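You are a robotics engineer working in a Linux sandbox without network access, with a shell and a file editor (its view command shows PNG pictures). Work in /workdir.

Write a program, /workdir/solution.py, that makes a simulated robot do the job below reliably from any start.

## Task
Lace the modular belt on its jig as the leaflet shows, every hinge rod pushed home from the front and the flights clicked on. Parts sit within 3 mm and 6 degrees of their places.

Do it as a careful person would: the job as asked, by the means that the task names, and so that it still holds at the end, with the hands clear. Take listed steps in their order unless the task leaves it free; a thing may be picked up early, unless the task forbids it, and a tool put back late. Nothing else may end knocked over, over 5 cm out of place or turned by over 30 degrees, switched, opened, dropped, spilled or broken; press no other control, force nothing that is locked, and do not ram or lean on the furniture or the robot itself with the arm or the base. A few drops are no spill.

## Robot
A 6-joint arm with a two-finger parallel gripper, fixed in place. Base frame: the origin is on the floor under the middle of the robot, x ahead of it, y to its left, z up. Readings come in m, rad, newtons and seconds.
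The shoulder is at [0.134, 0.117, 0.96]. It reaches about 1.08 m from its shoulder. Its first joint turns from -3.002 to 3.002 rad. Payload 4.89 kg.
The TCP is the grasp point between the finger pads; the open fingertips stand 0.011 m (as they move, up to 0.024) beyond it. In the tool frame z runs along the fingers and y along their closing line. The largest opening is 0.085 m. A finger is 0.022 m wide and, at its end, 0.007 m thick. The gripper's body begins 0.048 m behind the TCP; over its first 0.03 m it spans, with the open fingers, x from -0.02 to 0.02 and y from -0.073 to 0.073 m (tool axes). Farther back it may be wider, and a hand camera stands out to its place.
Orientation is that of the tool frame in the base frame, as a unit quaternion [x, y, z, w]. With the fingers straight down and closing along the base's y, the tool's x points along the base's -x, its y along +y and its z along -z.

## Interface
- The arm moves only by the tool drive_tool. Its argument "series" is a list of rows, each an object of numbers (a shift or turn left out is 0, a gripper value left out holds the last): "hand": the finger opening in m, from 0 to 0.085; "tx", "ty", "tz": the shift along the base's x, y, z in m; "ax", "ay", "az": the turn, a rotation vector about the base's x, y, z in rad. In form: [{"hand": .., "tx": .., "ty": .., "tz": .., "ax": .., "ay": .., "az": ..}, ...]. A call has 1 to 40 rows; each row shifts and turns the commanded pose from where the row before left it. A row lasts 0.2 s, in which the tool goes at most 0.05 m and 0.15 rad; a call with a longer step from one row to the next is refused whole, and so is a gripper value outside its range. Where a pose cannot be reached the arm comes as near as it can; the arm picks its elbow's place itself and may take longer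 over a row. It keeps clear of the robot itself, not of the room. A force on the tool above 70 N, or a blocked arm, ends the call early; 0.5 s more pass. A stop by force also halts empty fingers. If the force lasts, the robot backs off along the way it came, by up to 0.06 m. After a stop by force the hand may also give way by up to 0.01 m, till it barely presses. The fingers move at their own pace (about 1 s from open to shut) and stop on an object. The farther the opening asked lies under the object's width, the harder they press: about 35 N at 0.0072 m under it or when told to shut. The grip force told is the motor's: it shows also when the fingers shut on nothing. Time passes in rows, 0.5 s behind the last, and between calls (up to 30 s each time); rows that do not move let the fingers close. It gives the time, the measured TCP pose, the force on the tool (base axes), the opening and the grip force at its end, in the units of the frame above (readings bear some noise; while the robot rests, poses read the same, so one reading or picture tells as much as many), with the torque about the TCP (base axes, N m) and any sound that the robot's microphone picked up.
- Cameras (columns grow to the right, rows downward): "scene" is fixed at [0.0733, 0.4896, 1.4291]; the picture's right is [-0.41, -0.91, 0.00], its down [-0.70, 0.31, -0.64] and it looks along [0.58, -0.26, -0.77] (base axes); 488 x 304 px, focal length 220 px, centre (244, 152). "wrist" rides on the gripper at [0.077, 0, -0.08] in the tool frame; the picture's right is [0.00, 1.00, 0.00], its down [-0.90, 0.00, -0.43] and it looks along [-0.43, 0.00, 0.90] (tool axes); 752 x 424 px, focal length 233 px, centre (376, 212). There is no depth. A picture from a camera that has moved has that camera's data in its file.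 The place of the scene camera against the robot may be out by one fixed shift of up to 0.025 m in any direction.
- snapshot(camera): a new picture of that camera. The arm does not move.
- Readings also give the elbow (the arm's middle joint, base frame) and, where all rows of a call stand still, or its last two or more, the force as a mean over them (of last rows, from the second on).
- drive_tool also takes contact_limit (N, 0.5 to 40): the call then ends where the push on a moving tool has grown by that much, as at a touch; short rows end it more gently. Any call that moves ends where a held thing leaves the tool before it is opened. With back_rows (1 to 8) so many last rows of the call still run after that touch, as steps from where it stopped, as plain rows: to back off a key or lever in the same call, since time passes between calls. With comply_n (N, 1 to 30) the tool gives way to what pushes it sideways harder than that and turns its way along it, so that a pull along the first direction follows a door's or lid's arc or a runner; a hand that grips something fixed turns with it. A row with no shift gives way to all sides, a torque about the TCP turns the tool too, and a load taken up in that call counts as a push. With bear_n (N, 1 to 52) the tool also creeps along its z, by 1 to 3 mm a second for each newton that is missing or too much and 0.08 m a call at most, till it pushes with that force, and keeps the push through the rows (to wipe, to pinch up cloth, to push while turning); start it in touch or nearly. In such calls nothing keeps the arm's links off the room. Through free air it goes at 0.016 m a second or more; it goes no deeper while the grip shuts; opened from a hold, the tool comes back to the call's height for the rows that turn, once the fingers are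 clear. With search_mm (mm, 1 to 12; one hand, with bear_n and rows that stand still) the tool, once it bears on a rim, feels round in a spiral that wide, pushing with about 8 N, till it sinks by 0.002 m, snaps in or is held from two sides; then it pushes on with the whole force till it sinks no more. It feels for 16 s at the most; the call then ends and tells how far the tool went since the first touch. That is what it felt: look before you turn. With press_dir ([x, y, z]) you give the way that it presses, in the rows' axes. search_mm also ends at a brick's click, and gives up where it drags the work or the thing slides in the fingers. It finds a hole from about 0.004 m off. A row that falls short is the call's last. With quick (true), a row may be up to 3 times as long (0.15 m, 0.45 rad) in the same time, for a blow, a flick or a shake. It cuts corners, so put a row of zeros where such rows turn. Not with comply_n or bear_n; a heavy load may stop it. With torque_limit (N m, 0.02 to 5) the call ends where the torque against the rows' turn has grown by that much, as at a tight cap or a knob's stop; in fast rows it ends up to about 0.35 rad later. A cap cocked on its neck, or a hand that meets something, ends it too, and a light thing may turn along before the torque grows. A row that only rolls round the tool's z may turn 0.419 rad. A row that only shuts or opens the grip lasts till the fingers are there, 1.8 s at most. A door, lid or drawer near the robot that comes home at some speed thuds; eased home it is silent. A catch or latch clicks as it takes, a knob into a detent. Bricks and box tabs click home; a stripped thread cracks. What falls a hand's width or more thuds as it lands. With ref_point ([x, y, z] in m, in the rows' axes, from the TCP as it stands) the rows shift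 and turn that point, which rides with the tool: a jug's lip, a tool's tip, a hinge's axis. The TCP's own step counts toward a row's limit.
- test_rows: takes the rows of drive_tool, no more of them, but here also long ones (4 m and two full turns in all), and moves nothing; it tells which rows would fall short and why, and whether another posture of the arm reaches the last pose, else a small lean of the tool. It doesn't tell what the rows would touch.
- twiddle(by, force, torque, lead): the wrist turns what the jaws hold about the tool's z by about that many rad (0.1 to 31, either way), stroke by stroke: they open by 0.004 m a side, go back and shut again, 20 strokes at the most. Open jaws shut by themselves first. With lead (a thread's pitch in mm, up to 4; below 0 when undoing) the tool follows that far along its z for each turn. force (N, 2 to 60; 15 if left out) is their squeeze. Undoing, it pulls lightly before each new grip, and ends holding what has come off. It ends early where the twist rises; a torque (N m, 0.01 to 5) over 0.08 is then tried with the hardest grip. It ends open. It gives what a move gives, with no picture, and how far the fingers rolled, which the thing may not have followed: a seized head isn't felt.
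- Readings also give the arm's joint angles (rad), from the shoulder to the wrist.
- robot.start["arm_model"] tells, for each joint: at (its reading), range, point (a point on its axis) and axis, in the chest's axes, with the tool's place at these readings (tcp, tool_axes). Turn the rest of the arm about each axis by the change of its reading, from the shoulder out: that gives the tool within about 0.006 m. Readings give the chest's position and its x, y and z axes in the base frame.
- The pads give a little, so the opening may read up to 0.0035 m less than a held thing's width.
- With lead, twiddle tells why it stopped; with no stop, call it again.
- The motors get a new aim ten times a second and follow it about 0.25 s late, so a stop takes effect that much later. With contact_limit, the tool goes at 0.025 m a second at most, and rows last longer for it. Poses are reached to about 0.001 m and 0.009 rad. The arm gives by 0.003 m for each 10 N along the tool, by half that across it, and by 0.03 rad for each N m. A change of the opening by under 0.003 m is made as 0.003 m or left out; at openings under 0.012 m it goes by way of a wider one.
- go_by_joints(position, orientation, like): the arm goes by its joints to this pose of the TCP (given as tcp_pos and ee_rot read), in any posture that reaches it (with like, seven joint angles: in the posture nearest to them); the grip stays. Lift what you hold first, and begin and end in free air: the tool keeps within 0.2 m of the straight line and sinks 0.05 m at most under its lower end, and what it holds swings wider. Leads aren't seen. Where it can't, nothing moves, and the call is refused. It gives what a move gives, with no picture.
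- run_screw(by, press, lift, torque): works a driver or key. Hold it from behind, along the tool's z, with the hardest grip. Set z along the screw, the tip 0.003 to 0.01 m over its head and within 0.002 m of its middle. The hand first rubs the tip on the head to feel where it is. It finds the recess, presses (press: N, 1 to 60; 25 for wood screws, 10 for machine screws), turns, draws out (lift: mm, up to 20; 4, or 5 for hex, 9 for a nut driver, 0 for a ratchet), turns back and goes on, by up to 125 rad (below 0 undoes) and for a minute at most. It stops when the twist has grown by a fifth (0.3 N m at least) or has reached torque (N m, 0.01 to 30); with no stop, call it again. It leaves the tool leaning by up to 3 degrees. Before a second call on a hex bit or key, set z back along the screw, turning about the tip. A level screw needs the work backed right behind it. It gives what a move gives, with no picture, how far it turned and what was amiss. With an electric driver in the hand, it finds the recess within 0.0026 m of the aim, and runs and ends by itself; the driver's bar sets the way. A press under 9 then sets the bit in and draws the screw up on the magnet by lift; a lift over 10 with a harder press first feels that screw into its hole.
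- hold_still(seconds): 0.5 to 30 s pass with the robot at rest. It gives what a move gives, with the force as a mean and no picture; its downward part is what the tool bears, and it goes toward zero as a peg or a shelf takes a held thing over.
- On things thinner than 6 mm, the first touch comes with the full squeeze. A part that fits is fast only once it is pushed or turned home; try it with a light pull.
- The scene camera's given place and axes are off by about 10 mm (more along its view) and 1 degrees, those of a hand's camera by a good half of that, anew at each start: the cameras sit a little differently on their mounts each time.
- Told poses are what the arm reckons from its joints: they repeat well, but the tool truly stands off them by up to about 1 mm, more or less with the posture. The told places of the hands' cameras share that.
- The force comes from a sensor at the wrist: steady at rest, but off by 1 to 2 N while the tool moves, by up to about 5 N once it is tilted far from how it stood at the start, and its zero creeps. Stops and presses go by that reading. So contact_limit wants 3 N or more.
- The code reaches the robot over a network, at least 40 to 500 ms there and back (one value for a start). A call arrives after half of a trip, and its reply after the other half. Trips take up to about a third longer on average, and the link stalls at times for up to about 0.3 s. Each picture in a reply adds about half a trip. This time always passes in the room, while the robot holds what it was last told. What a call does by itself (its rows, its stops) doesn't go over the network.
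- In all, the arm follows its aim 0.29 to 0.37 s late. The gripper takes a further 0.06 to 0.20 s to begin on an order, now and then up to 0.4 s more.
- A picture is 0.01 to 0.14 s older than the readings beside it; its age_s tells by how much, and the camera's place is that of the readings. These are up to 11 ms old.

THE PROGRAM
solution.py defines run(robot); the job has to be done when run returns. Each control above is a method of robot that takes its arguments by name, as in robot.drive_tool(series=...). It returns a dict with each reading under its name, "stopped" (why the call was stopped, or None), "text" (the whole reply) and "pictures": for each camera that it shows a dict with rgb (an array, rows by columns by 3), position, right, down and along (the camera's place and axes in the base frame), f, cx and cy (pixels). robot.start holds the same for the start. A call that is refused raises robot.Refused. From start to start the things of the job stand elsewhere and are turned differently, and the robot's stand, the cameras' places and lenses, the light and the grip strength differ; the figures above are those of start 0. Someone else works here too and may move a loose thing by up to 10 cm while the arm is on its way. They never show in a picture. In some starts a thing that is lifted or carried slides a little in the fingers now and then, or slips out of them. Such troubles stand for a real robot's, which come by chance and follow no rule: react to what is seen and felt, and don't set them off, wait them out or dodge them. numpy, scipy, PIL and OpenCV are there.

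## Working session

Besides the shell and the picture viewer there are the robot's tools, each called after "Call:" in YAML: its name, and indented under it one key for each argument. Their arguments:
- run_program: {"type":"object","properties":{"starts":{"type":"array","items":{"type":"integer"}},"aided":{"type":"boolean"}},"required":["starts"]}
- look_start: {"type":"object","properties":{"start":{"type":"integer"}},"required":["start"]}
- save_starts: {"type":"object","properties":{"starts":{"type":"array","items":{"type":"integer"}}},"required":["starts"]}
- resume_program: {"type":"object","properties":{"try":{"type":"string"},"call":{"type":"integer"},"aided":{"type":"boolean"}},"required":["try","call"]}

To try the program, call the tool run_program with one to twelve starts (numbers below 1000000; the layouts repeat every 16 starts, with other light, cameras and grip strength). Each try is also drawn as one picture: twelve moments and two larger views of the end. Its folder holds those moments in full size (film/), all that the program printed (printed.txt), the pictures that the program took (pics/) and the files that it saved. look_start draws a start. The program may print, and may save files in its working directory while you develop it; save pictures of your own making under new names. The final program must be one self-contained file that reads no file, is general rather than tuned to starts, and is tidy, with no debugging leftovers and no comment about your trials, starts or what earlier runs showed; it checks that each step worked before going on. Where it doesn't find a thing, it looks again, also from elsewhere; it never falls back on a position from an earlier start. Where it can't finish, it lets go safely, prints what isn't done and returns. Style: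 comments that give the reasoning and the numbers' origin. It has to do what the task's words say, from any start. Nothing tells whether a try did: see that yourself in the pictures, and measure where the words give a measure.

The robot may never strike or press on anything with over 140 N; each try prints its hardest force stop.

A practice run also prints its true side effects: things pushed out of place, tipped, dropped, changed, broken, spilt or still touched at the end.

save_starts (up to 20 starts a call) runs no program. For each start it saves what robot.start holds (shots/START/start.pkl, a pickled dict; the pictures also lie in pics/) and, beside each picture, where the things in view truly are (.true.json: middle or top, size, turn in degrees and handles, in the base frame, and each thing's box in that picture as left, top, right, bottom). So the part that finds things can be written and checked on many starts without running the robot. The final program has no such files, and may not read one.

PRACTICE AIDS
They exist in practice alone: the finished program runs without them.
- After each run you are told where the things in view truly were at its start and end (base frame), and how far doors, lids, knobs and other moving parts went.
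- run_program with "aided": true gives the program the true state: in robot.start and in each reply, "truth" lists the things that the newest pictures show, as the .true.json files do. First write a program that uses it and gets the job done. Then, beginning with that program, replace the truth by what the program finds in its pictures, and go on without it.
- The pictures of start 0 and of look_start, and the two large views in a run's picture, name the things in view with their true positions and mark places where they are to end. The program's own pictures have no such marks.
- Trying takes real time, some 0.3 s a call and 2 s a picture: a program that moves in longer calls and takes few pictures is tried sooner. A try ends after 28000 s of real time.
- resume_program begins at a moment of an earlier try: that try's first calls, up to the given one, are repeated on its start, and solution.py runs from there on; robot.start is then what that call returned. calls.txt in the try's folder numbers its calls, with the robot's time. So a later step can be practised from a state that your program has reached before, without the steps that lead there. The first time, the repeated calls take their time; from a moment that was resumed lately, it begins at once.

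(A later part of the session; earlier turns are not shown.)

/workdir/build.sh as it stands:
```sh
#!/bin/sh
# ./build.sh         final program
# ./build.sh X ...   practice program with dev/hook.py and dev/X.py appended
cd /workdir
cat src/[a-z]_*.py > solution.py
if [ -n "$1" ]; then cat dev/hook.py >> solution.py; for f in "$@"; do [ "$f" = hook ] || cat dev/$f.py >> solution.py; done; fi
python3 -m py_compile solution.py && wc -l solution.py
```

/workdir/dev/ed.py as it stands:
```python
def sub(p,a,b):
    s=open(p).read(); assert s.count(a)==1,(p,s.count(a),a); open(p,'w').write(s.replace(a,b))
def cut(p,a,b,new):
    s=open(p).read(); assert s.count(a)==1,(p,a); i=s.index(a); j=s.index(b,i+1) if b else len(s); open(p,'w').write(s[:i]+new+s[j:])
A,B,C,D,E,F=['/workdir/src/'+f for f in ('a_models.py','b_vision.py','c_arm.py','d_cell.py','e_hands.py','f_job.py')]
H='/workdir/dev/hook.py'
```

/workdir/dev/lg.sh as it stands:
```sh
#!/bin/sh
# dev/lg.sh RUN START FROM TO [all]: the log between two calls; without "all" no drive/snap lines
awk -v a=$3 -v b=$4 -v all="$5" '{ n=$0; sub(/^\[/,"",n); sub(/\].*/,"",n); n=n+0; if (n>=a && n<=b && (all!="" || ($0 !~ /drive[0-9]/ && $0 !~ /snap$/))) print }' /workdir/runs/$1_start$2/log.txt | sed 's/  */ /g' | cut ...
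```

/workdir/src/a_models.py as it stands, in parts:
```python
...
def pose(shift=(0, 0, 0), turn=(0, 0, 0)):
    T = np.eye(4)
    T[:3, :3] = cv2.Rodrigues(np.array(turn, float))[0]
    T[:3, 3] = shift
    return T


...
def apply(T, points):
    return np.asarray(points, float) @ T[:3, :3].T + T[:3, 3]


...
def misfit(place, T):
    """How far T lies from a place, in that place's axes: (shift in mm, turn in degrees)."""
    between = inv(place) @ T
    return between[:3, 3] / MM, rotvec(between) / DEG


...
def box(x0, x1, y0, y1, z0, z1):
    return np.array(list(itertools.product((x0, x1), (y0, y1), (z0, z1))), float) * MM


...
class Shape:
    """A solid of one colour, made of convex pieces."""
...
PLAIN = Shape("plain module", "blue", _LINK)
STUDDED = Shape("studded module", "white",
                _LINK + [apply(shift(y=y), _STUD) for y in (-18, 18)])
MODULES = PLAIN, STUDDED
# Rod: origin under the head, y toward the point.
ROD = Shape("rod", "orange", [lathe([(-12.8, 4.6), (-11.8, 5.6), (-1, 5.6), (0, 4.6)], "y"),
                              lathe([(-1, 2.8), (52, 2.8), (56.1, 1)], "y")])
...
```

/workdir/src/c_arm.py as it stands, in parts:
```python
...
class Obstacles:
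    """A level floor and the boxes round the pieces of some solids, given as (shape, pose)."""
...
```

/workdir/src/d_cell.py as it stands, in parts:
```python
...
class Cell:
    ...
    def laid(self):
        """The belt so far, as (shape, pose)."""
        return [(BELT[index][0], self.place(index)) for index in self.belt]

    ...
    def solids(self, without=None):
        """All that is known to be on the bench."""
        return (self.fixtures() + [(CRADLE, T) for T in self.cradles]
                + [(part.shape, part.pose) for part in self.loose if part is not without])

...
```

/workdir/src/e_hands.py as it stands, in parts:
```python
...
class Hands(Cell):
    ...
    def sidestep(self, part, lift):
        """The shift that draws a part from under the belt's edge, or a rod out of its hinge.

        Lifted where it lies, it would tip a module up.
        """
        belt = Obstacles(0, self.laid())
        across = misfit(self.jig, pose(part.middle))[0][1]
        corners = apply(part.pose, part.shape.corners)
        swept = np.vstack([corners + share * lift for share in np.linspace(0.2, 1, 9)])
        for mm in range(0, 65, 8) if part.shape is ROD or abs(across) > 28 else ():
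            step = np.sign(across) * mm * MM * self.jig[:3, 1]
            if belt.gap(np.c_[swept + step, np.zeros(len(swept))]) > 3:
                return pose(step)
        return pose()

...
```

```bash
cd /workdir; dev/lg.sh 019 4 0 100 all | cut -c1-170
```

```text
[0] > free_hand
[0] > restock
[0] > locate_leaflet
[1] drive13 t=712.5 p=[ 0.3 -90. 220. ] F=[ 0.6 -2.7 -2.1] w=84.7/0.0 
[2] snap
[2] leaflet [ 91.8 263.4 -24. ] -50.302114809207865
[2] > take_stock
[3] drive12 t=715.8 p=[ -0.6 -27.3 137.1] F=[-0.6 -0.1 0.4] w=84.7/0.1 
[4] snap
[5] drive11 t=719.0 p=[279.4 -48. 137.4] F=[-0.2 -0.4 -0.1] w=84.7/0.2 
[6] snap
[7] drive9 t=721.7 p=[249.6 162.5 137.6] F=[ 0. -0.1 -0.1] w=84.7/0.0 
[8] snap
[8] rod q=1.00 at [ 308.5 -171. -19.9] yaw -233.0 tilt 3
[8] rod q=0.85 at [ 354.7 -101. -5.5] yaw -56.0 tilt 0
[8] flight q=0.91 at [372.2 179.4 -5.7] yaw -197.2 tilt 1
[8] flight q=0.87 at [197. 97.5 -5.4] yaw -261.1 tilt 1
[8] flight q=0.83 at [201.3 192.1 -5.8] yaw -223.8 tilt 1
[8] > clear_jig
[8] > check_belt
[9] drive17 t=726.3 p=[-64.7 -5. 95.3] F=[-0.4 -0.7 -0.6] w=84.7/0.0 
[10] snap
[11] drive6 t=728.3 p=[64.8 -4.8 95.2] F=[-0.3 -0.8 -0.8] w=84.7/0.1 
[12] snap
[12] !! Trouble in check_belt : a plain module has come out of its place
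[12] PRINT Looking again: a plain module has come out of its place.
[12] > free_hand
[12] > restock
[12] > study plain module [-40. 0. 7.]
[13] drive9 t=731.1 p=[-41. 10.5 85.7] F=[ 0.4 -1.5 -1.1] w=84.7/0.1 
[14] snap
[15] drive21 t=736.1 p=[-48.7 -5.9 86.1] F=[-0.8 -0.1 0.4] w=84.7/0.0 
[16] snap
[17] drive39 t=744.8 p=[-30.4 -3.3 86.1] F=[-0.8 1.1 0.3] w=84.7/0.1 
[18] snap
[18] studied: 0.64 plain module q=1.00 at [-42.1 2.3 14. ] yaw -43.1 tilt 20 err [-0.16 -0.06 -0.21] yaw -0.1 tilt 20
[18] > locate_leaflet
[19] drive28 t=755.1 p=[ -1.2 -89.2 220. ] F=[ 0.4 -2.2 -1.7] w=84.7/0.1 
[20] snap
[20] leaflet [ 91.9 264.1 -24. ] -50.2810040301788
[20] > take_stock
[21] drive13 t=758.6 p=[ 0.9 -27.7 137.3] F=[-0.1 0.1 0.6] w=84.7/0.0 
[22] snap
[23] drive10 t=761.5 p=[279.5 -47.6 137.6] F=[-0.6 -0.3 0. ] w=84.7/0.0 
[24] snap
[25] drive9 t=764.3 p=[250.3 162.2 137.3] F=[-0.2 -0.1 -0.1] w=84.7/0.1 
[26] snap
[26] plain module q=1.00 at [-42.1 2.3 14. ] yaw -43.1 tilt 20
[26] rod q=1.00 at [ 308.5 -171. -19.9] yaw -233.0 tilt 3
[26] rod q=0.87 at [ 354.6 -101. -5.5] yaw -56.0 tilt 0
[26] flight q=0.89 at [372.4 179.6 -5.6] yaw -197.4 tilt 1
[26] flight q=0.88 at [197.3 97.5 -5.5] yaw -260.9 tilt 1
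[26] flight q=0.83 at [201.7 192.1 -5.8] yaw -223.3 tilt 1
[26] > clear_jig
[26] > move_away rod q=1.00 at [-60. -6.3 7. ] yaw -45.0 tilt 0
[26] > pick rod q=1.00 at [-60. -6.3 7. ] yaw -45.0 tilt 0
[27] drive18 t=769.0 p=[-60.2 -40.2 67.6] F=[-0.4 -0.1 0. ] w=84.7/0.0 
[28] drive3 t=771.3 p=[-59.9 -40.8 67.7] F=[-0.4 -0. 0.2] w=22.3/0.1 
[29] drive11 {'contact_limit': 5} t=774.3 p=[-60.4 -40.8 25. ] F=[-0.5 -0.2 0.2] w=22.3/0.1 
[30] drive3 t=776.2 p=[-60.3 -40.9 25. ] F=[-0.4 -0.2 0.1] w=11.3/27.2 
[31] drive6 t=778.1 p=[ -60.3 -104.5 23.7] F=[-0.2 0.1 -0.3] w=11.3/26.8 
[32] drive5 t=779.8 p=[ -59.4 -104.2 67.6] F=[-0.8 -0.1 -0.5] w=11.3/27.0 
[32] > put_down
[33] drive11 t=782.8 p=[-240.4 -93.2 48. ] F=[-0.6 0.4 0.2] w=11.3/26.7 
[34] drive24 {'contact_limit': 4} t=788.3 p=[-240.5 -93.2 2.5] F=[-0.7 0.1 0.1] w=11.3/27.3 
[34] > let_go 0.0233
[35] drive3 t=789.8 p=[-240.5 -93.2 2.5] F=[-0.7 0.1 0.1] w=23.5/0.0 
[36] drive5 t=791.5 p=[-240.2 -93.2 45. ] F=[-0.8 0.2 0.1] w=23.5/0.0 
[36] > move_away rod q=1.00 at [-20. -6.3 7. ] yaw -45.0 tilt 0
[36] > pick rod q=1.00 at [-20. -6.3 7. ] yaw -45.0 tilt 0
[37] drive12 t=794.7 p=[-20. -40. 68.4] F=[-0.5 -0.1 0.2] w=23.5/0.0 
[38] drive12 {'contact_limit': 5} t=797.8 p=[-20.3 -39.9 23.9] F=[-0.3 0. 0.3] w=23.5/0.1 
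[39] drive3 t=799.5 p=[-20.3 -39.9 23.9] F=[-0.2 0.1 0.1] w=10.7/30.4 
[40] drive5 t=801.2 p=[-19.3 -40.3 67.1] F=[-0.6 -0.1 -0.4] w=10.7/31.3 
[40] > put_down
[41] drive10 t=804.0 p=[ -0.3 107.6 47.9] F=[-0.5 0.1 -0.4] w=10.7/31.3 
[42] drive24 {'contact_limit': 4} t=806.0 p=[ -0.1 107.7 39.7] F=[-0.2 0.2 1.3] w=10.7/31.2 stopped in row 7 
[42] !! Trouble in put_down : something lies on the spot that was free
[42] !! Trouble in move_away : something lies on the spot that was free
[42] !! Trouble in clear_jig : something lies on the spot that was free
[42] PRINT Looking again: something lies on the spot that was free.
[42] > free_hand
[43] drive4 t=807.5 p=[ -0.1 108. 60. ] F=[-0.4 0.3 -0.8] w=10.7/31.3 
[43] > put_down
[44] drive10 t=810.3 p=[-160.5 107.5 48.2] F=[-0.6 -0.2 -0.2] w=10.7/32.0 
[45] drive24 {'contact_limit': 4} t=812.2 p=[-160.8 107.5 39.9] F=[-0.6 0.1 0.9] w=10.7/31.3 stopped in row 7 
[45] !! Trouble in put_down : something lies on the spot that was free
[45] !! Trouble in free_hand : something lies on the spot that was free
[45] PRINT Looking again: something lies on the spot that was free.
[45] > free_hand
[46] drive4 t=813.8 p=[-160.4 107.4 60. ] F=[-0.6 0.2 -0.9] w=10.7/31.5 
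[47] drive3 t=815.1 p=[-160.3 107. 59.6] F=[-0.6 -0. -0.8] w=10.7/31.2 
[48] drive3 t=816.4 p=[-161.3 107.9 60.2] F=[-0.5 -0.1 -0.9] w=10.7/31.7 
[48] > put_down
[49] drive10 t=819.2 p=[-280.5 -12.5 48.1] F=[-0.8 0.1 -0.8] w=10.7/31.6 
[50] drive24 {'contact_limit': 4} t=821.0 p=[-280.2 -12.4 40.2] F=[-0.4 0.1 0.4] w=10.7/31.4 stopped in row 7 
[50] !! Trouble in put_down : something lies on the spot that was free
[50] !! Trouble in free_hand : something lies on the spot that was free
[50] PRINT Looking again: something lies on the spot that was free.
[50] > free_hand
[51] drive4 t=822.6 p=[-280.3 -12.6 60.1] F=[-0.4 -0.1 -1.2] w=10.7/31.5 
[51] > put_down
[52] drive10 t=825.3 p=[-439.5 -11.8 48.3] F=[-0.5 0.4 -0.1] w=10.7/31.5 
[53] drive24 {'contact_limit': 4} t=827.2 p=[-439.5 -11.7 40. ] F=[-0.4 0.1 0.7] w=10.7/32.3 stopped in row 7 
[53] !! Trouble in put_down : something lies on the spot that was free
[53] !! Trouble in free_hand : something lies on the spot that was free
[53] PRINT Looking again: something lies on the spot that was free.
[53] > withdraw
[53] > free_hand
[54] drive4 t=828.7 p=[-439.2 -12.1 60. ] F=[-0.7 -0. -1. ] w=10.7/31.5 
[54] > put_down
[55] drive10 t=831.5 p=[-360. 107.2 48. ] F=[-0.4 0.2 -0.4] w=10.7/31.7 
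[56] drive24 {'contact_limit': 4} t=833.5 p=[-360. 107.2 39.9] F=[-0.4 0.1 0.9] w=10.7/31.2 stopped in row 7 
[56] !! Trouble in put_down : something lies on the spot that was free
[56] !! Trouble in free_hand : something lies on the spot that was free
[57] drive40 {'contact_limit': 4} t=834.6 p=[-360. 107.2 39.5] F=[-0.4 0.2 -0.1] w=10.7/31.6 stopped in row 3 
[57] > let_go 0.022699999999999998
[58] drive3 t=836.3 p=[-360. 107.2 39.5] F=[-0.4 0.1 0. ] w=22.3/0.0 
[59] drive5 t=838.0 p=[-360. 107.5 82.9] F=[-0.4 -0.1 -0.1] w=22.3/0.1 
[60] drive19 t=842.5 p=[ 0.5 -100.2 179.7] F=[-0.4 -0. 0. ] w=22.3/0.0 
[60] PRINT Not done: something lies on the spot that was free. Not in place: 1 x plain module, 4 x rod, 3 x flight.
```

View /workdir/runs/019_start4/film.png

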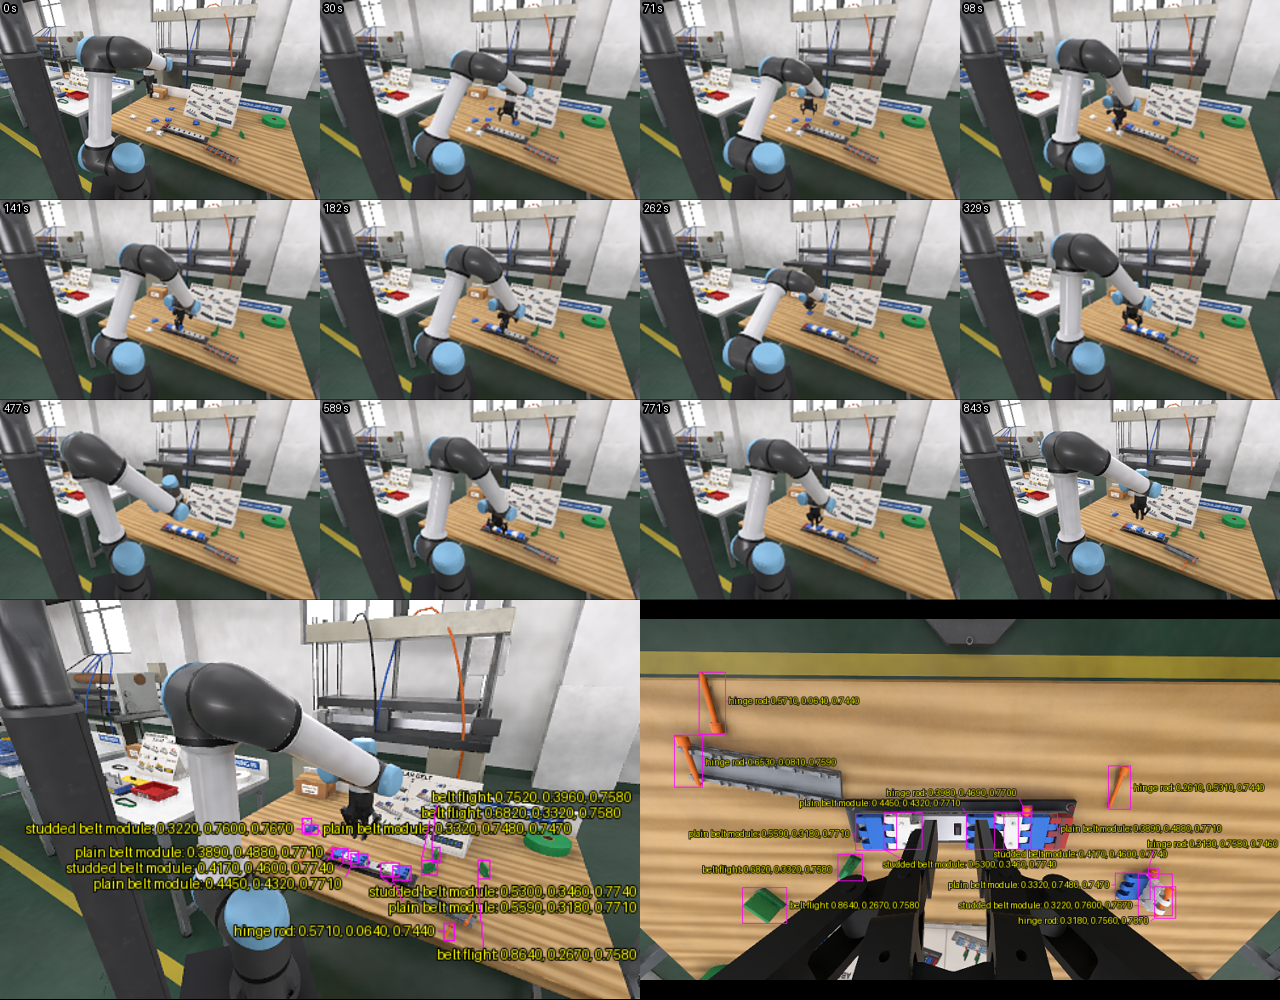

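```bash
cd /workdir; python3 - <<'E'
import sys; sys.path.insert(0,'dev')
from ed import *
sub(A,'''MODULES = PLAIN, STUDDED
''','''MODULES = PLAIN, STUDDED
BOUNDS = Shape("box round a module", None, [box(-27, 27, -28, 28, 0, 14)])
''')
cut(E,'''        belt = Obstacles(0, self.laid())
        across''','''            step = np.sign''','''        belt = Obstacles(0, [(BOUNDS, T) for shape, T in self.solids(part) if shape in MODULES])
        across = misfit(self.jig, pose(part.middle))[0][1]
        corners = apply(part.pose, part.shape.corners)
        swept = np.vstack([corners + share * lift for share in np.linspace(0.2, 1, 9)])
        for mm in range(0, 65, 8) if part.studied and (part.shape is ROD or abs(across) > 28) else ():
''')
E
./build.sh x7
```

```text
1972 solution.py
```

Call:
resume_program:
  try: "018_start4"
  call: 331
  aided: true

```text
start 4: the program ran to its end; ended at 1156 s after 203 calls; force stops 0; side effects: none; picture: runs/020_start4/film.png
truly, at the start (base frame, m): plain belt module middle [0.425, 0.628, 0.747], turned 70.0 degrees; studded belt module middle [0.237, 0.526, 0.75], turned 165.0 degrees; plain belt module middle [0.309, 0.649, 0.747], turned -76.0 degrees; studded belt module middle [0.297, 0.459, 0.75], turned -35.0 degrees; plain belt module middle [0.63, 0.512, 0.747], turned 145.0 degrees; studded belt module middle [0.134, 0.759, 0.75], turned 25.0 degrees; plain belt module middle [0.517, 0.82, 0.747], turned -42.0 degrees; hinge rod middle [0.558, 0.222, 0.759], turned -56.0 degrees; hinge rod middle [0.577, 0.194, 0.759], turned -56.0 degrees; hinge rod middle [0.596, 0.166, 0.759], turned -56.0 degrees; hinge rod middle [0.615, 0.138, 0.759], turned -56.0 degrees; hinge rod middle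 [0.634, 0.11, 0.759], turned -56.0 degrees; hinge rod middle [0.653, 0.081, 0.759], turned -56.0 degrees; belt flight middle [0.682, 0.332, 0.758], turned -81.0 degrees; belt flight middle [0.752, 0.396, 0.758], turned -43.0 degrees; belt flight middle [0.864, 0.267, 0.758], turned -17.0 degrees
truly, at the end (base frame, m): plain belt module middle [0.389, 0.488, 0.771], turned -43.0 degrees; studded belt module middle [0.474, 0.403, 0.774], turned -45.0 degrees; plain belt module middle [0.502, 0.375, 0.771], turned -45.0 degrees; studded belt module middle [0.418, 0.46, 0.774], turned -45.0 degrees; plain belt module middle [0.446, 0.431, 0.771], turned -44.0 degrees; studded belt module middle [0.53, 0.347, 0.774], turned -44.0 degrees; plain belt module middle [0.559, 0.318, 0.771], turned -46.0 degrees; hinge rod middle [0.399, 0.469, 0.77], turned -44.0 degrees; hinge rod middle [0.511, 0.356, 0.77], turned -44.0 degrees; hinge rod middle [0.456, 0.412, 0.77], turned -44.0 degrees; hinge rod middle [0.483, 0.384, 0.77], turned -44.0 degrees; hinge rod middle [0.427, 0.44, 0.77], turned 135.0 degrees; hinge rod middle [0.54, 0.327, 0.77], turned -43.0 degrees; belt flight middle [0.418, 0.46, 0.797], turned 135.0 degrees; belt flight middle [0.474, 0.403, 0.797], turned -45.0 degrees; belt flight middle [0.53, 0.347, 0.797], turned -45.0 degrees
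cpu 18 pics 42 belt 16
```

```bash
cd /workdir; ./build.sh x6
```

```text
1991 solution.py
```

Call:
run_program:
  starts: [32,33,34,37,44,45,46,47]
  aided: true

```text
start 32: the program ran to its end; ended at 1856 s after 799 calls; force stops 0; side effects: none; picture: runs/021_start32/film.png
truly, at the start (base frame, m): plain belt module middle [0.371, 0.47, 0.747], turned 27.0 degrees; studded belt module middle [0.486, 0.637, 0.75], turned -89.0 degrees; plain belt module middle [0.339, 0.652, 0.747], turned -61.0 degrees; studded belt module middle [0.263, 0.589, 0.75], turned -43.0 degrees; plain belt module middle [0.425, 0.845, 0.747], turned -68.0 degrees; studded belt module middle [0.415, 0.377, 0.75], turned -97.0 degrees; plain belt module middle [0.604, 0.446, 0.747], turned 97.0 degrees; hinge rod middle [0.571, 0.229, 0.759], turned -56.0 degrees; hinge rod middle [0.59, 0.2, 0.759], turned -56.0 degrees; hinge rod middle [0.609, 0.172, 0.759], turned -56.0 degrees; hinge rod middle [0.628, 0.144, 0.759], turned -56.0 degrees; hinge rod middle [0.647, 0.116, 0.759], turned -56.0 degrees; hinge rod middle [0.666, 0.088, 0.759], turned -56.0 degrees; belt flight middle [0.715, 0.428, 0.747], turned -152.0 degrees; belt flight middle [0.754, 0.282, 0.758], turned -70.0 degrees; belt flight middle [0.784, 0.144, 0.758], turned -61.0 degrees
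truly, at the end (base frame, m): plain belt module middle [0.424, 0.523, 0.771], turned -44.0 degrees; studded belt module middle [0.509, 0.439, 0.774], turned -45.0 degrees; plain belt module middle [0.538, 0.41, 0.771], turned -43.0 degrees; studded belt module middle [0.566, 0.382, 0.774], turned -45.0 degrees; plain belt module middle [0.594, 0.354, 0.771], turned -45.0 degrees; studded belt module middle [0.453, 0.495, 0.774], turned -44.0 degrees; plain belt module middle [0.481, 0.467, 0.771], turned -44.0 degrees; hinge rod middle [0.434, 0.504, 0.77], turned -44.0 degrees; hinge rod middle [0.462, 0.476, 0.77], turned -43.0 degrees; hinge rod middle [0.49, 0.448, 0.77], turned -44.0 degrees; hinge rod middle [0.518, 0.419, 0.77], turned -44.0 degrees; hinge rod middle [0.548, 0.392, 0.77], turned -43.0 degrees; hinge rod middle [0.576, 0.363, 0.77], turned -44.0 degrees; belt flight middle [0.566, 0.382, 0.797], turned -47.0 degrees; belt flight middle [0.453, 0.495, 0.797], turned -45.0 degrees; belt flight middle [0.509, 0.439, 0.797], turned 135.0 degrees
cpu 126 pics 214 belt 16

start 33: the program ran to its end; ended at 1799 s after 770 calls; force stops 0; side effects: none; picture: runs/021_start33/film.png
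truly, at the start (base frame, m): plain belt module middle [0.168, 0.578, 0.747], turned 52.0 degrees; studded belt module middle [0.021, 0.718, 0.75], turned 150.0 degrees; plain belt module middle [0.31, 0.429, 0.747], turned 119.0 degrees; studded belt module middle [0.263, 0.737, 0.75], turned -145.0 degrees; plain belt module middle [0.367, 0.623, 0.747], turned 17.0 degrees; studded belt module middle [0.471, 0.538, 0.75], turned 53.0 degrees; plain belt module middle [0.307, 0.882, 0.747], turned 147.0 degrees; hinge rod middle [0.447, 0.291, 0.759], turned -25.0 degrees; hinge rod middle [0.478, 0.276, 0.759], turned -25.0 degrees; hinge rod middle [0.509, 0.262, 0.759], turned -25.0 degrees; hinge rod middle [0.54, 0.247, 0.759], turned -25.0 degrees; belt flight middle [0.546, 0.398, 0.758], turned -43.0 degrees; belt flight middle [0.638, 0.39, 0.758], turned -60.0 degrees; belt flight middle [0.649, 0.307, 0.758], turned -40.0 degrees; rod rest middle [0.465, 0.289, 0.75], turned -25.0 degrees
truly, at the end (base frame, m): plain belt module middle [0.396, 0.481, 0.771], turned -43.0 degrees; studded belt module middle [0.425, 0.453, 0.774], turned -46.0 degrees; plain belt module middle [0.339, 0.537, 0.771], turned -44.0 degrees; studded belt module middle [0.367, 0.509, 0.774], turned -45.0 degrees; plain belt module middle [0.283, 0.594, 0.771], turned -44.0 degrees; studded belt module middle [0.311, 0.566, 0.774], turned -45.0 degrees; plain belt module middle [0.453, 0.424, 0.771], turned -46.0 degrees; hinge rod middle [0.292, 0.575, 0.77], turned -44.0 degrees; hinge rod middle [0.321, 0.547, 0.77], turned -44.0 degrees; hinge rod middle [0.349, 0.519, 0.77], turned -44.0 degrees; hinge rod middle [0.377, 0.49, 0.77], turned -44.0 degrees; hinge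 rod middle [0.406, 0.462, 0.77], turned -44.0 degrees; hinge rod middle [0.433, 0.433, 0.77], turned -47.0 degrees; belt flight middle [0.311, 0.566, 0.797], turned 135.0 degrees; belt flight middle [0.367, 0.509, 0.797], turned 135.0 degrees; belt flight middle [0.425, 0.453, 0.797], turned 134.0 degrees
cpu 136 pics 231 belt 16

start 34: the program ran to its end; ended at 1122 s after 490 calls; force stops 0; side effects: none; picture: runs/021_start34/film.png
truly, at the start (base frame, m): plain belt module middle [0.29, 0.85, 0.747], turned 114.0 degrees; studded belt module middle [0.395, 0.532, 0.75], turned -151.0 degrees; plain belt module middle [0.311, 0.596, 0.747], turned -86.0 degrees; studded belt module middle [0.513, 0.697, 0.75], turned 179.0 degrees; plain belt module middle [0.527, 0.912, 0.747], turned -4.0 degrees; studded belt module middle [0.628, 0.617, 0.75], turned 114.0 degrees; plain belt module middle [0.344, 0.97, 0.747], turned -87.0 degrees; hinge rod middle [0.63, 0.406, 0.759], turned -71.0 degrees; hinge rod middle [0.641, 0.374, 0.759], turned -71.0 degrees; hinge rod middle [0.652, 0.342, 0.759], turned -71.0 degrees; hinge rod middle [0.663, 0.31, 0.759], turned -71.0 degrees; hinge rod middle [0.674, 0.278, 0.759], turned -71.0 degrees; hinge rod middle [0.685, 0.246, 0.759], turned -71.0 degrees; belt flight middle [0.781, 0.549, 0.758], turned -15.0 degrees; belt flight middle [0.698, 0.516, 0.758], turned -57.0 degrees; belt flight middle [0.815, 0.47, 0.758], turned -67.0 degrees
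truly, at the end (base frame, m): plain belt module middle [0.481, 0.608, 0.771], turned -45.0 degrees; studded belt module middle [0.509, 0.58, 0.774], turned -44.0 degrees; plain belt module middle [0.424, 0.664, 0.771], turned -44.0 degrees; studded belt module middle [0.453, 0.637, 0.774], turned -44.0 degrees; plain belt module middle [0.594, 0.495, 0.771], turned -45.0 degrees; studded belt module middle [0.566, 0.524, 0.774], turned -45.0 degrees; plain belt module middle [0.537, 0.552, 0.771], turned -44.0 degrees; hinge rod middle [0.434, 0.645, 0.77], turned -43.0 degrees; hinge rod middle [0.462, 0.618, 0.77], turned -44.0 degrees; hinge rod middle [0.49, 0.589, 0.77], turned 136.0 degrees; hinge rod middle [0.519, 0.561, 0.77], turned -44.0 degrees; hinge rod middle [0.547, 0.533, 0.77], turned -43.0 degrees; hinge rod middle [0.575, 0.505, 0.77], turned -44.0 degrees; belt flight middle [0.509, 0.58, 0.797], turned 136.0 degrees; belt flight middle [0.453, 0.637, 0.797], turned 135.0 degrees; belt flight middle [0.566, 0.524, 0.797], turned 135.0 degrees
cpu 53 pics 126 belt 16

start 37: the program ran to its end; ended at 1796 s after 704 calls; force stops 0; side effects: none; picture: runs/021_start37/film.png
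truly, at the start (base frame, m): plain belt module middle [0.432, 0.711, 0.747], turned 44.0 degrees; studded belt module middle [0.264, 0.701, 0.75], turned -4.0 degrees; plain belt module middle [0.56, 0.658, 0.747], turned -19.0 degrees; studded belt module middle [0.449, 0.423, 0.75], turned 162.0 degrees; plain belt module middle [0.367, 0.486, 0.747], turned 42.0 degrees; studded belt module middle [0.193, 0.821, 0.75], turned 85.0 degrees; plain belt module middle [0.389, 0.84, 0.747], turned -80.0 degrees; hinge rod middle [0.705, 0.308, 0.759], turned -80.0 degrees; hinge rod middle [0.711, 0.274, 0.759], turned -80.0 degrees; hinge rod middle [0.717, 0.241, 0.759], turned -80.0 degrees; hinge rod middle [0.723, 0.207, 0.759], turned -80.0 degrees; belt flight middle [0.706, 0.51, 0.758], turned -20.0 degrees; belt flight middle [0.78, 0.454, 0.758], turned -23.0 degrees; belt flight middle [0.88, 0.41, 0.758], turned -13.0 degrees
truly, at the end (base frame, m): plain belt module middle [0.644, 0.554, 0.747], turned -157.0 degrees; studded belt module middle [0.509, 0.509, 0.774], turned -45.0 degrees; plain belt module middle [0.481, 0.537, 0.771], turned -45.0 degrees; studded belt module middle [0.452, 0.566, 0.774], turned -45.0 degrees; plain belt module middle [0.424, 0.594, 0.771], turned -45.0 degrees; studded belt module middle [0.566, 0.453, 0.774], turned -45.0 degrees; plain belt module middle [0.537, 0.48, 0.771], turned -45.0 degrees; hinge rod middle [0.705, 0.308, 0.759], turned -80.0 degrees; hinge rod middle [0.711, 0.274, 0.759], turned -80.0 degrees; hinge rod middle [0.717, 0.241, 0.759], turned -80.0 degrees; hinge rod middle [0.723, 0.207, 0.759], turned -80.0 degrees; hinge rod middle [0.729, 0.174, 0.759], turned -80.0 degrees; hinge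 rod middle [0.735, 0.141, 0.759], turned -80.0 degrees; belt flight middle [0.706, 0.51, 0.758], turned -20.0 degrees; belt flight middle [0.88, 0.41, 0.758], turned -13.0 degrees; rod rest middle [0.725, 0.225, 0.75], turned -80.0 degrees
cpu 196 pics 225 belt 6

start 44: the program ran to its end; ended at 1609 s after 669 calls; force stops 0; side effects: none; picture: runs/021_start44/film.png
truly, at the start (base frame, m): plain belt module middle [0.462, 0.612, 0.747], turned -8.0 degrees; studded belt module middle [0.177, 0.786, 0.75], turned 160.0 degrees; plain belt module middle [0.301, 0.854, 0.747], turned -125.0 degrees; studded belt module middle [0.206, 0.688, 0.75], turned -109.0 degrees; plain belt module middle [0.444, 0.742, 0.747], turned 49.0 degrees; studded belt module middle [0.416, 0.856, 0.75], turned 33.0 degrees; plain belt module middle [0.338, 0.712, 0.747], turned 147.0 degrees; hinge rod middle [0.508, 0.282, 0.759], turned -25.0 degrees; hinge rod middle [0.538, 0.268, 0.759], turned -25.0 degrees; hinge rod middle [0.569, 0.254, 0.759], turned -25.0 degrees; hinge rod middle [0.6, 0.239, 0.759], turned -25.0 degrees; hinge rod middle [0.631, 0.225, 0.759], turned -25.0 degrees; hinge rod middle [0.662, 0.211, 0.759], turned -25.0 degrees; belt flight middle [0.614, 0.542, 0.758], turned -8.0 degrees; belt flight middle [0.682, 0.487, 0.758], turned -69.0 degrees; belt flight middle [0.772, 0.321, 0.758], turned -66.0 degrees
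truly, at the end (base frame, m): plain belt module middle [0.353, 0.594, 0.771], turned -44.0 degrees; studded belt module middle [0.439, 0.509, 0.774], turned -45.0 degrees; plain belt module middle [0.524, 0.424, 0.771], turned -46.0 degrees; studded belt module middle [0.382, 0.566, 0.774], turned -45.0 degrees; plain belt module middle [0.466, 0.481, 0.771], turned -45.0 degrees; studded belt module middle [0.495, 0.453, 0.774], turned -43.0 degrees; plain belt module middle [0.41, 0.538, 0.771], turned -45.0 degrees; hinge rod middle [0.363, 0.575, 0.77], turned -44.0 degrees; hinge rod middle [0.391, 0.547, 0.77], turned -131.0 degrees; hinge rod middle [0.42, 0.519, 0.77], turned -44.0 degrees; hinge rod middle [0.448, 0.49, 0.77], turned -44.0 degrees; hinge rod middle [0.476, 0.461, 0.77], turned -44.0 degrees; hinge rod middle [0.505, 0.434, 0.77], turned 150.0 degrees; belt flight middle [0.382, 0.566, 0.797], turned 135.0 degrees; belt flight middle [0.439, 0.509, 0.797], turned 135.0 degrees; belt flight middle [0.495, 0.453, 0.797], turned -43.0 degrees
cpu 110 pics 188 belt 16

start 45: the program ran to its end; ended at 1640 s after 737 calls; force stops 0; side effects: none; picture: runs/021_start45/film.png
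truly, at the start (base frame, m): plain belt module middle [0.322, 0.632, 0.747], turned 143.0 degrees; studded belt module middle [0.506, 0.644, 0.75], turned 36.0 degrees; plain belt module middle [0.375, 0.892, 0.747], turned -33.0 degrees; studded belt module middle [0.427, 0.826, 0.75], turned 35.0 degrees; plain belt module middle [0.369, 0.465, 0.747], turned -34.0 degrees; studded belt module middle [0.309, 0.794, 0.75], turned -117.0 degrees; plain belt module middle [0.118, 0.693, 0.747], turned -33.0 degrees; hinge rod middle [0.5, 0.298, 0.759], turned -14.0 degrees; hinge rod middle [0.532, 0.29, 0.759], turned -14.0 degrees; hinge rod middle [0.565, 0.281, 0.759], turned -14.0 degrees; hinge rod middle [0.598, 0.273, 0.759], turned -14.0 degrees; hinge rod middle [0.631, 0.265, 0.759], turned -14.0 degrees; hinge rod middle [0.664, 0.256, 0.759], turned -14.0 degrees; belt flight middle [0.657, 0.523, 0.758], turned -52.0 degrees; belt flight middle [0.755, 0.434, 0.758], turned -15.0 degrees; belt flight middle [0.742, 0.218, 0.758], turned -22.0 degrees
truly, at the end (base frame, m): plain belt module middle [0.445, 0.502, 0.771], turned -45.0 degrees; studded belt module middle [0.418, 0.53, 0.774], turned -45.0 degrees; plain belt module middle [0.559, 0.389, 0.771], turned -46.0 degrees; studded belt module middle [0.474, 0.474, 0.774], turned -45.0 degrees; plain belt module middle [0.389, 0.559, 0.771], turned -44.0 degrees; studded belt module middle [0.531, 0.417, 0.774], turned -45.0 degrees; plain belt module middle [0.502, 0.445, 0.771], turned -46.0 degrees; hinge rod middle [0.398, 0.54, 0.77], turned -44.0 degrees; hinge rod middle [0.426, 0.511, 0.77], turned -43.0 degrees; hinge rod middle [0.484, 0.455, 0.77], turned -44.0 degrees;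 hinge rod middle [0.455, 0.484, 0.77], turned -45.0 degrees; hinge rod middle [0.511, 0.427, 0.77], turned -46.0 degrees; hinge rod middle [0.54, 0.399, 0.77], turned -46.0 degrees; belt flight middle [0.418, 0.53, 0.797], turned -45.0 degrees; belt flight middle [0.474, 0.474, 0.797], turned 135.0 degrees; belt flight middle [0.531, 0.417, 0.797], turned -45.0 degrees
cpu 112 pics 194 belt 16

start 46: the program ran to its end; ended at 557 s after 231 calls; force stops 0; side effects: none; picture: runs/021_start46/film.png
truly, at the start (base frame, m): plain belt module middle [0.271, 0.685, 0.747], turned -152.0 degrees; studded belt module middle [0.207, 0.749, 0.75], turned -84.0 degrees; plain belt module middle [0.492, 0.555, 0.747], turned 125.0 degrees; studded belt module middle [0.32, 0.427, 0.75], turned -147.0 degrees; plain belt module middle [0.173, 0.562, 0.747], turned 1.0 degrees; studded belt module middle [0.391, 0.619, 0.75], turned -27.0 degrees; plain belt module middle [0.304, 0.795, 0.747], turned 78.0 degrees; hinge rod middle [0.489, 0.225, 0.759], turned -21.0 degrees; hinge rod middle [0.521, 0.213, 0.759], turned -21.0 degrees; hinge rod middle [0.553, 0.2, 0.759], turned -21.0 degrees; hinge rod middle [0.584, 0.188, 0.759], turned -21.0 degrees; hinge rod middle [0.616, 0.175, 0.759], turned -21.0 degrees; hinge rod middle [0.648, 0.163, 0.759], turned -21.0 degrees; belt flight middle [0.621, 0.395, 0.758], turned -68.0 degrees; belt flight middle [0.687, 0.367, 0.758], turned -16.0 degrees; belt flight middle [0.638, 0.294, 0.758], turned -43.0 degrees
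truly, at the end (base frame, m): plain belt module middle [0.411, 0.467, 0.771], turned -45.0 degrees; studded belt module middle [0.495, 0.382, 0.774], turned -45.0 degrees; plain belt module middle [0.354, 0.523, 0.771], turned -45.0 degrees; studded belt module middle [0.382, 0.495, 0.774], turned -45.0 degrees; plain belt module middle [0.306, 0.439, 0.747], turned -50.0 degrees; studded belt module middle [0.439, 0.439, 0.774], turned -45.0 degrees; plain belt module middle [0.467, 0.411, 0.771], turned -45.0 degrees; hinge rod middle [0.489, 0.225, 0.759], turned -21.0 degrees; hinge rod middle [0.521, 0.213, 0.759], turned -21.0 degrees; hinge rod middle [0.553, 0.2, 0.759], turned -21.0 degrees; hinge rod middle [0.584, 0.188, 0.759], turned -21.0 degrees; hinge rod middle [0.616, 0.175, 0.759], turned -21.0 degrees; hinge rod middle [0.648, 0.163, 0.759], turned -21.0 degrees; belt flight middle [0.621, 0.395, 0.758], turned -68.0 degrees; belt flight middle [0.687, 0.367, 0.758], turned -16.0 degrees; belt flight middle [0.638, 0.294, 0.758], turned -43.0 degrees
cpu 68 pics 81 belt 6

start 47: the program ran to its end; ended at 1605 s after 649 calls; force stops 0; side effects: none; picture: runs/021_start47/film.png
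truly, at the start (base frame, m): plain belt module middle [0.324, 0.823, 0.747], turned -147.0 degrees; studded belt module middle [0.225, 0.68, 0.75], turned -68.0 degrees; plain belt module middle [0.308, 0.446, 0.747], turned -19.0 degrees; studded belt module middle [0.151, 0.792, 0.75], turned 162.0 degrees; plain belt module middle [0.497, 0.646, 0.747], turned -135.0 degrees; studded belt module middle [0.133, 0.642, 0.75], turned -116.0 degrees; plain belt module middle [0.249, 0.554, 0.747], turned 137.0 degrees; hinge rod middle [0.505, 0.274, 0.759], turned -48.0 degrees; hinge rod middle [0.527, 0.248, 0.759], turned -48.0 degrees; hinge rod middle [0.55, 0.223, 0.759], turned -48.0 degrees; hinge rod middle [0.573, 0.198, 0.759], turned -48.0 degrees; hinge rod middle [0.595, 0.172, 0.759], turned -48.0 degrees; hinge rod middle [0.618, 0.147, 0.759], turned -48.0 degrees; belt flight middle [0.595, 0.465, 0.747], turned -93.0 degrees; belt flight middle [0.751, 0.44, 0.758], turned -46.0 degrees; belt flight middle [0.849, 0.341, 0.758], turned -20.0 degrees
truly, at the end (base frame, m): plain belt module middle [0.559, 0.389, 0.771], turned -45.0 degrees; studded belt module middle [0.417, 0.531, 0.774], turned -45.0 degrees; plain belt module middle [0.389, 0.558, 0.771], turned -44.0 degrees; studded belt module middle [0.531, 0.417, 0.774], turned -45.0 degrees; plain belt module middle [0.445, 0.502, 0.771], turned -44.0 degrees; studded belt module middle [0.474, 0.474, 0.774], turned -45.0 degrees; plain belt module middle [0.502, 0.445, 0.771], turned -44.0 degrees; hinge rod middle [0.398, 0.54, 0.77], turned -43.0 degrees; hinge rod middle [0.427, 0.511, 0.77], turned -44.0 degrees; hinge rod middle [0.455, 0.483, 0.77], turned -43.0 degrees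; hinge rod middle [0.483, 0.455, 0.77], turned -44.0 degrees; hinge rod middle [0.512, 0.427, 0.77], turned -43.0 degrees; hinge rod middle [0.54, 0.398, 0.77], turned -45.0 degrees; belt flight middle [0.474, 0.474, 0.797], turned 134.0 degrees; belt flight middle [0.417, 0.531, 0.797], turned -45.0 degrees; belt flight middle [0.531, 0.417, 0.797], turned -45.0 degrees
cpu 173 pics 166 belt 16
```

```bash
cd /workdir; dev/lg.sh 021 46 140 240 | cut -c1-170; echo; for s in 32 33 34 37 44 45 46 47; do echo "$s inj $(grep -c INJECT runs/021_start$s/log.txt) troubles $(grep -c 'PRINT Looking' runs/021_start$s/log.txt)"; done; grep -h 'PRINT Looking' runs/021_start*/log.txt | sed 's/.*again: //' | sort | uniq -c | sort -rn
```

```text
[142] > fit_part 5
[142] > pick studded module q=0.89 at [-383.2 56. -14.7] yaw -84.2 tilt 0
[144] > inspect studded module q=0.89 at [-383.2 56. -14.7] yaw -84.2 tilt 0
[145] studded module q=0.88 at [-382.7 56.3 -14.3] yaw -84.1 tilt 1 err [ 0.06 -0.38 0.75] yaw -0.1 tilt 0
[149] > lay_module 5
[151] held: steady 229/0.68 [ 0.05 -0.79 0.52 -0.02 -0.06 -0.18] slid 229/0.68 [ 0.23 -0.81 0.23 -0.15 -0.73 -0.26] err [0.06 0.47 0.23] yaw 0.5 tilt 1
[153] > let_go 0.068
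[156] > fit_part 6
[156] > make_room plain module q=1.00 at [-93.9 -92.4 -17. ] yaw -229.9 tilt 179
[156] !! Trouble in make_room : a plain module lies where the fingers cannot get at it
[156] !! Trouble in fit_part : a plain module lies where the fingers cannot get at it
[156] PRINT Looking again: a plain module lies where the fingers cannot get at it.
[156] > free_hand
[158] > restock
[158] > study plain module [-93.9 -92.4 -17. ]
[164] studied: 0.8 plain module q=1.00 at [-94.1 -92.4 -17. ] yaw -229.7 tilt 179 err [0.72 0.59 0.89] yaw -179.7 tilt 180
[164] > locate_leaflet
[166] leaflet [-27.7 248.1 -24. ] -58.146978644067254
[166] > take_stock
[172] plain module q=1.00 at [-94.1 -92.4 -17. ] yaw -229.7 tilt 179
[172] rod q=0.88 at [280.5 -74.5 -5.2] yaw -21.6 tilt 0
[172] rod q=0.87 at [ 186.8 -115.4 -5.2] yaw -21.4 tilt 0
[172] rod q=0.85 at [ 217.9 -101.8 -5.3] yaw -21.2 tilt 0
[172] rod q=0.85 at [249.2 -88.2 -5.2] yaw -21.2 tilt 0
[172] rod q=0.83 at [311.6 -61. -5.2] yaw -21.3 tilt 0
[172] rod q=0.82 at [342.8 -47.5 -5.2] yaw -21.4 tilt 0
[172] flight q=0.89 at [159.8 97.5 -5.3] yaw -248.2 tilt 0
[172] flight q=0.88 at [243.4 38.9 -5.3] yaw -222.9 tilt 0
[172] flight q=0.82 at [226.8 124.7 -5.3] yaw -195.4 tilt 0
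[172] > clear_jig
[172] > check_belt
[176] seated 3 [ 0.06 -1.29 0.91]
[176] > fit_part 6
[176] > make_room plain module q=1.00 at [-94.1 -92.4 -17. ] yaw -229.7 tilt 179
[176] !! Trouble in make_room : a plain module lies where the fingers cannot get at it
[176] !! Trouble in fit_part : a plain module lies where the fingers cannot get at it
[176] PRINT Looking again: a plain module lies where the fingers cannot get at it.
[176] > free_hand
[176] > restock
[176] > study plain module [-94.1 -92.4 -17. ]
[182] studied: 0.79 plain module q=1.00 at [-94.3 -92.6 -17.4] yaw -229.7 tilt 180 err [0.44 0.55 0.51] yaw -179.7 tilt 180
[182] > locate_leaflet
[184] leaflet [-28. 248.8 -24. ] -58.118676345149126
[184] > take_stock
[190] plain module q=1.00 at [-94.3 -92.6 -17.4] yaw -229.7 tilt 180
[190] rod q=0.89 at [248.9 -88. -5.2] yaw -21.4 tilt 0
[190] rod q=0.88 at [311.2 -60.7 -5.3] yaw -21.1 tilt 0
[190] rod q=0.85 at [ 186.6 -114.8 -5.2] yaw -21.5 tilt 0
[190] rod q=0.85 at [ 217.6 -101.5 -5.3] yaw -21.3 tilt 0
[190] rod q=0.84 at [280. -74.5 -5.3] yaw -21.4 tilt 0
[190] rod q=0.83 at [342.5 -47.3 -5.3] yaw -21.3 tilt 0
[190] flight q=0.90 at [160.1 97.5 -5.2] yaw -248.3 tilt 1
[190] flight q=0.88 at [243.2 38.8 -5.4] yaw -223.0 tilt 0
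[190] flight q=0.81 at [226.8 124.6 -5.3] yaw -195.4 tilt 0
[190] > clear_jig
[190] > check_belt
[194] seated 3 [-1.15 -1.15 0.56]
[194] > fit_part 6
[194] > make_room plain module q=1.00 at [-94.3 -92.6 -17.4] yaw -229.7 tilt 180
[194] !! Trouble in make_room : a plain module lies where the fingers cannot get at it
[194] !! Trouble in fit_part : a plain module lies where the fingers cannot get at it
[194] PRINT Looking again: a plain module lies where the fingers cannot get at it.
[194] > free_hand
[194] > restock
[194] > study plain module [-94.3 -92.6 -17.4]
[200] studied: 0.82 plain module q=1.00 at [-94.3 -92.6 -17.1] yaw -229.6 tilt 179 err [0.47 0.6 0.78] yaw -179.6 tilt 180
[200] > locate_leaflet
[202] leaflet [-28.1 247.8 -24. ] -58.07950297728899
[202] > take_stock
[208] plain module q=1.00 at [-94.3 -92.6 -17.1] yaw -229.6 tilt 179
[208] rod q=0.89 at [ 217.8 -102. -5.3] yaw -21.4 tilt 0
[208] rod q=0.87 at [280.1 -74.8 -5.3] yaw -21.3 tilt 0
[208] rod q=0.87 at [311.3 -61.5 -5.2] yaw -21.1 tilt 0
[208] rod q=0.87 at [ 186.5 -115.6 -5.3] yaw -21.3 tilt 0
[208] rod q=0.84 at [248.9 -88.3 -5.3] yaw -21.3 tilt 0
[208] rod q=0.80 at [342.6 -47.7 -5.2] yaw -21.4 tilt 0
[208] flight q=0.89 at [160.2 97.8 -5.3] yaw -248.2 tilt 0
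[208] flight q=0.88 at [243.4 38.8 -5.3] yaw -222.9 tilt 0
[208] flight q=0.81 at [227. 125.1 -5.3] yaw -195.4 tilt 0
[208] > clear_jig
[208] > check_belt
[212] seated 3 [-0.77 -1.15 0.75]
[212] > fit_part 6
[212] > make_room plain module q=1.00 at [-94.3 -92.6 -17.1] yaw -229.6 tilt 179
[212] !! Trouble in make_room : a plain module lies where the fingers cannot get at it
[212] !! Trouble in fit_part : a plain module lies where the fingers cannot get at it
[212] PRINT Looking again: a plain module lies where the fingers cannot get at it.
[212] > free_hand
[212] > restock
[212] > study plain module [-94.3 -92.6 -17.1]
[218] studied: 0.81 plain module q=1.00 at [-94.2 -92.5 -16.9] yaw -229.7 tilt 179 err [0.56 0.53 0.99] yaw -179.7 tilt 180
[218] > locate_leaflet
[220] leaflet [-27.6 248.2 -24. ] -58.17499152584136
[220] > take_stock
[226] plain module q=1.00 at [-94.2 -92.5 -16.9] yaw -229.7 tilt 179
[226] rod q=0.89 at [311.3 -61.1 -5.2] yaw -21.3 tilt 0
[226] rod q=0.87 at [ 217.7 -102. -5.4] yaw -21.1 tilt 0
[226] rod q=0.86 at [ 186.5 -115.6 -5.3] yaw -21.3 tilt 0
[226] rod q=0.86 at [280.2 -74.7 -5.3] yaw -21.4 tilt 0
[226] rod q=0.84 at [248.9 -88.4 -5.3] yaw -21.3 tilt 0
[226] rod q=0.81 at [342.6 -47.6 -5.2] yaw -21.3 tilt 0
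[226] flight q=0.89 at [159.8 97.9 -5.1] yaw -248.4 tilt 1
[226] flight q=0.89 at [242.9 38.3 -5.3] yaw -223.0 tilt 0
[226] flight q=0.80 at [226.6 125.1 -5.4] yaw -195.6 tilt 0
[226] > clear_jig
[226] > check_belt
[230] seated 3 [ 0.19 -1.54 0.79]
[230] > fit_part 6
[230] > make_room plain module q=1.00 at [-94.2 -92.5 -16.9] yaw -229.7 tilt 179
[230] !! Trouble in make_room : a plain module lies where the fingers cannot get at it
[230] !! Trouble in fit_part : a plain module lies where the fingers cannot get at it
[230] PRINT Looking again: a plain module lies where the fingers cannot get at it.
[230] > withdraw
[230] > free_hand
[231] PRINT Not done: a plain module lies where the fingers cannot get at it. Not in place: 1 x plain module, 6 x rod, 3 x flight.

32 inj 7 troubles 10
33 inj 4 troubles 11
34 inj 5 troubles 6
37 inj 4 troubles 12
44 inj 4 troubles 7
45 inj 6 troubles 8
46 inj 1 troubles 6
47 inj 6 troubles 9
     37 a part was let go for practice.
      6 a part slipped out of the fingers.
      5 a plain module lies where the fingers cannot get at it.
      4 a studded module has come out of its place.
      4 a plain module is no longer where it was.
      3 there is no room to take a plain module.
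      3 a plain module cannot be got the right way into the fingers.
      2 no studded module is to be seen.
      1 there is no room to take a studded module.
      1 the fingers did not close on the studded module as they should.
      1 the fingers did not close on the plain module as they should.
      1 a studded module lies where the fingers cannot get at it.
      1 a studded module is no longer where it was.
```

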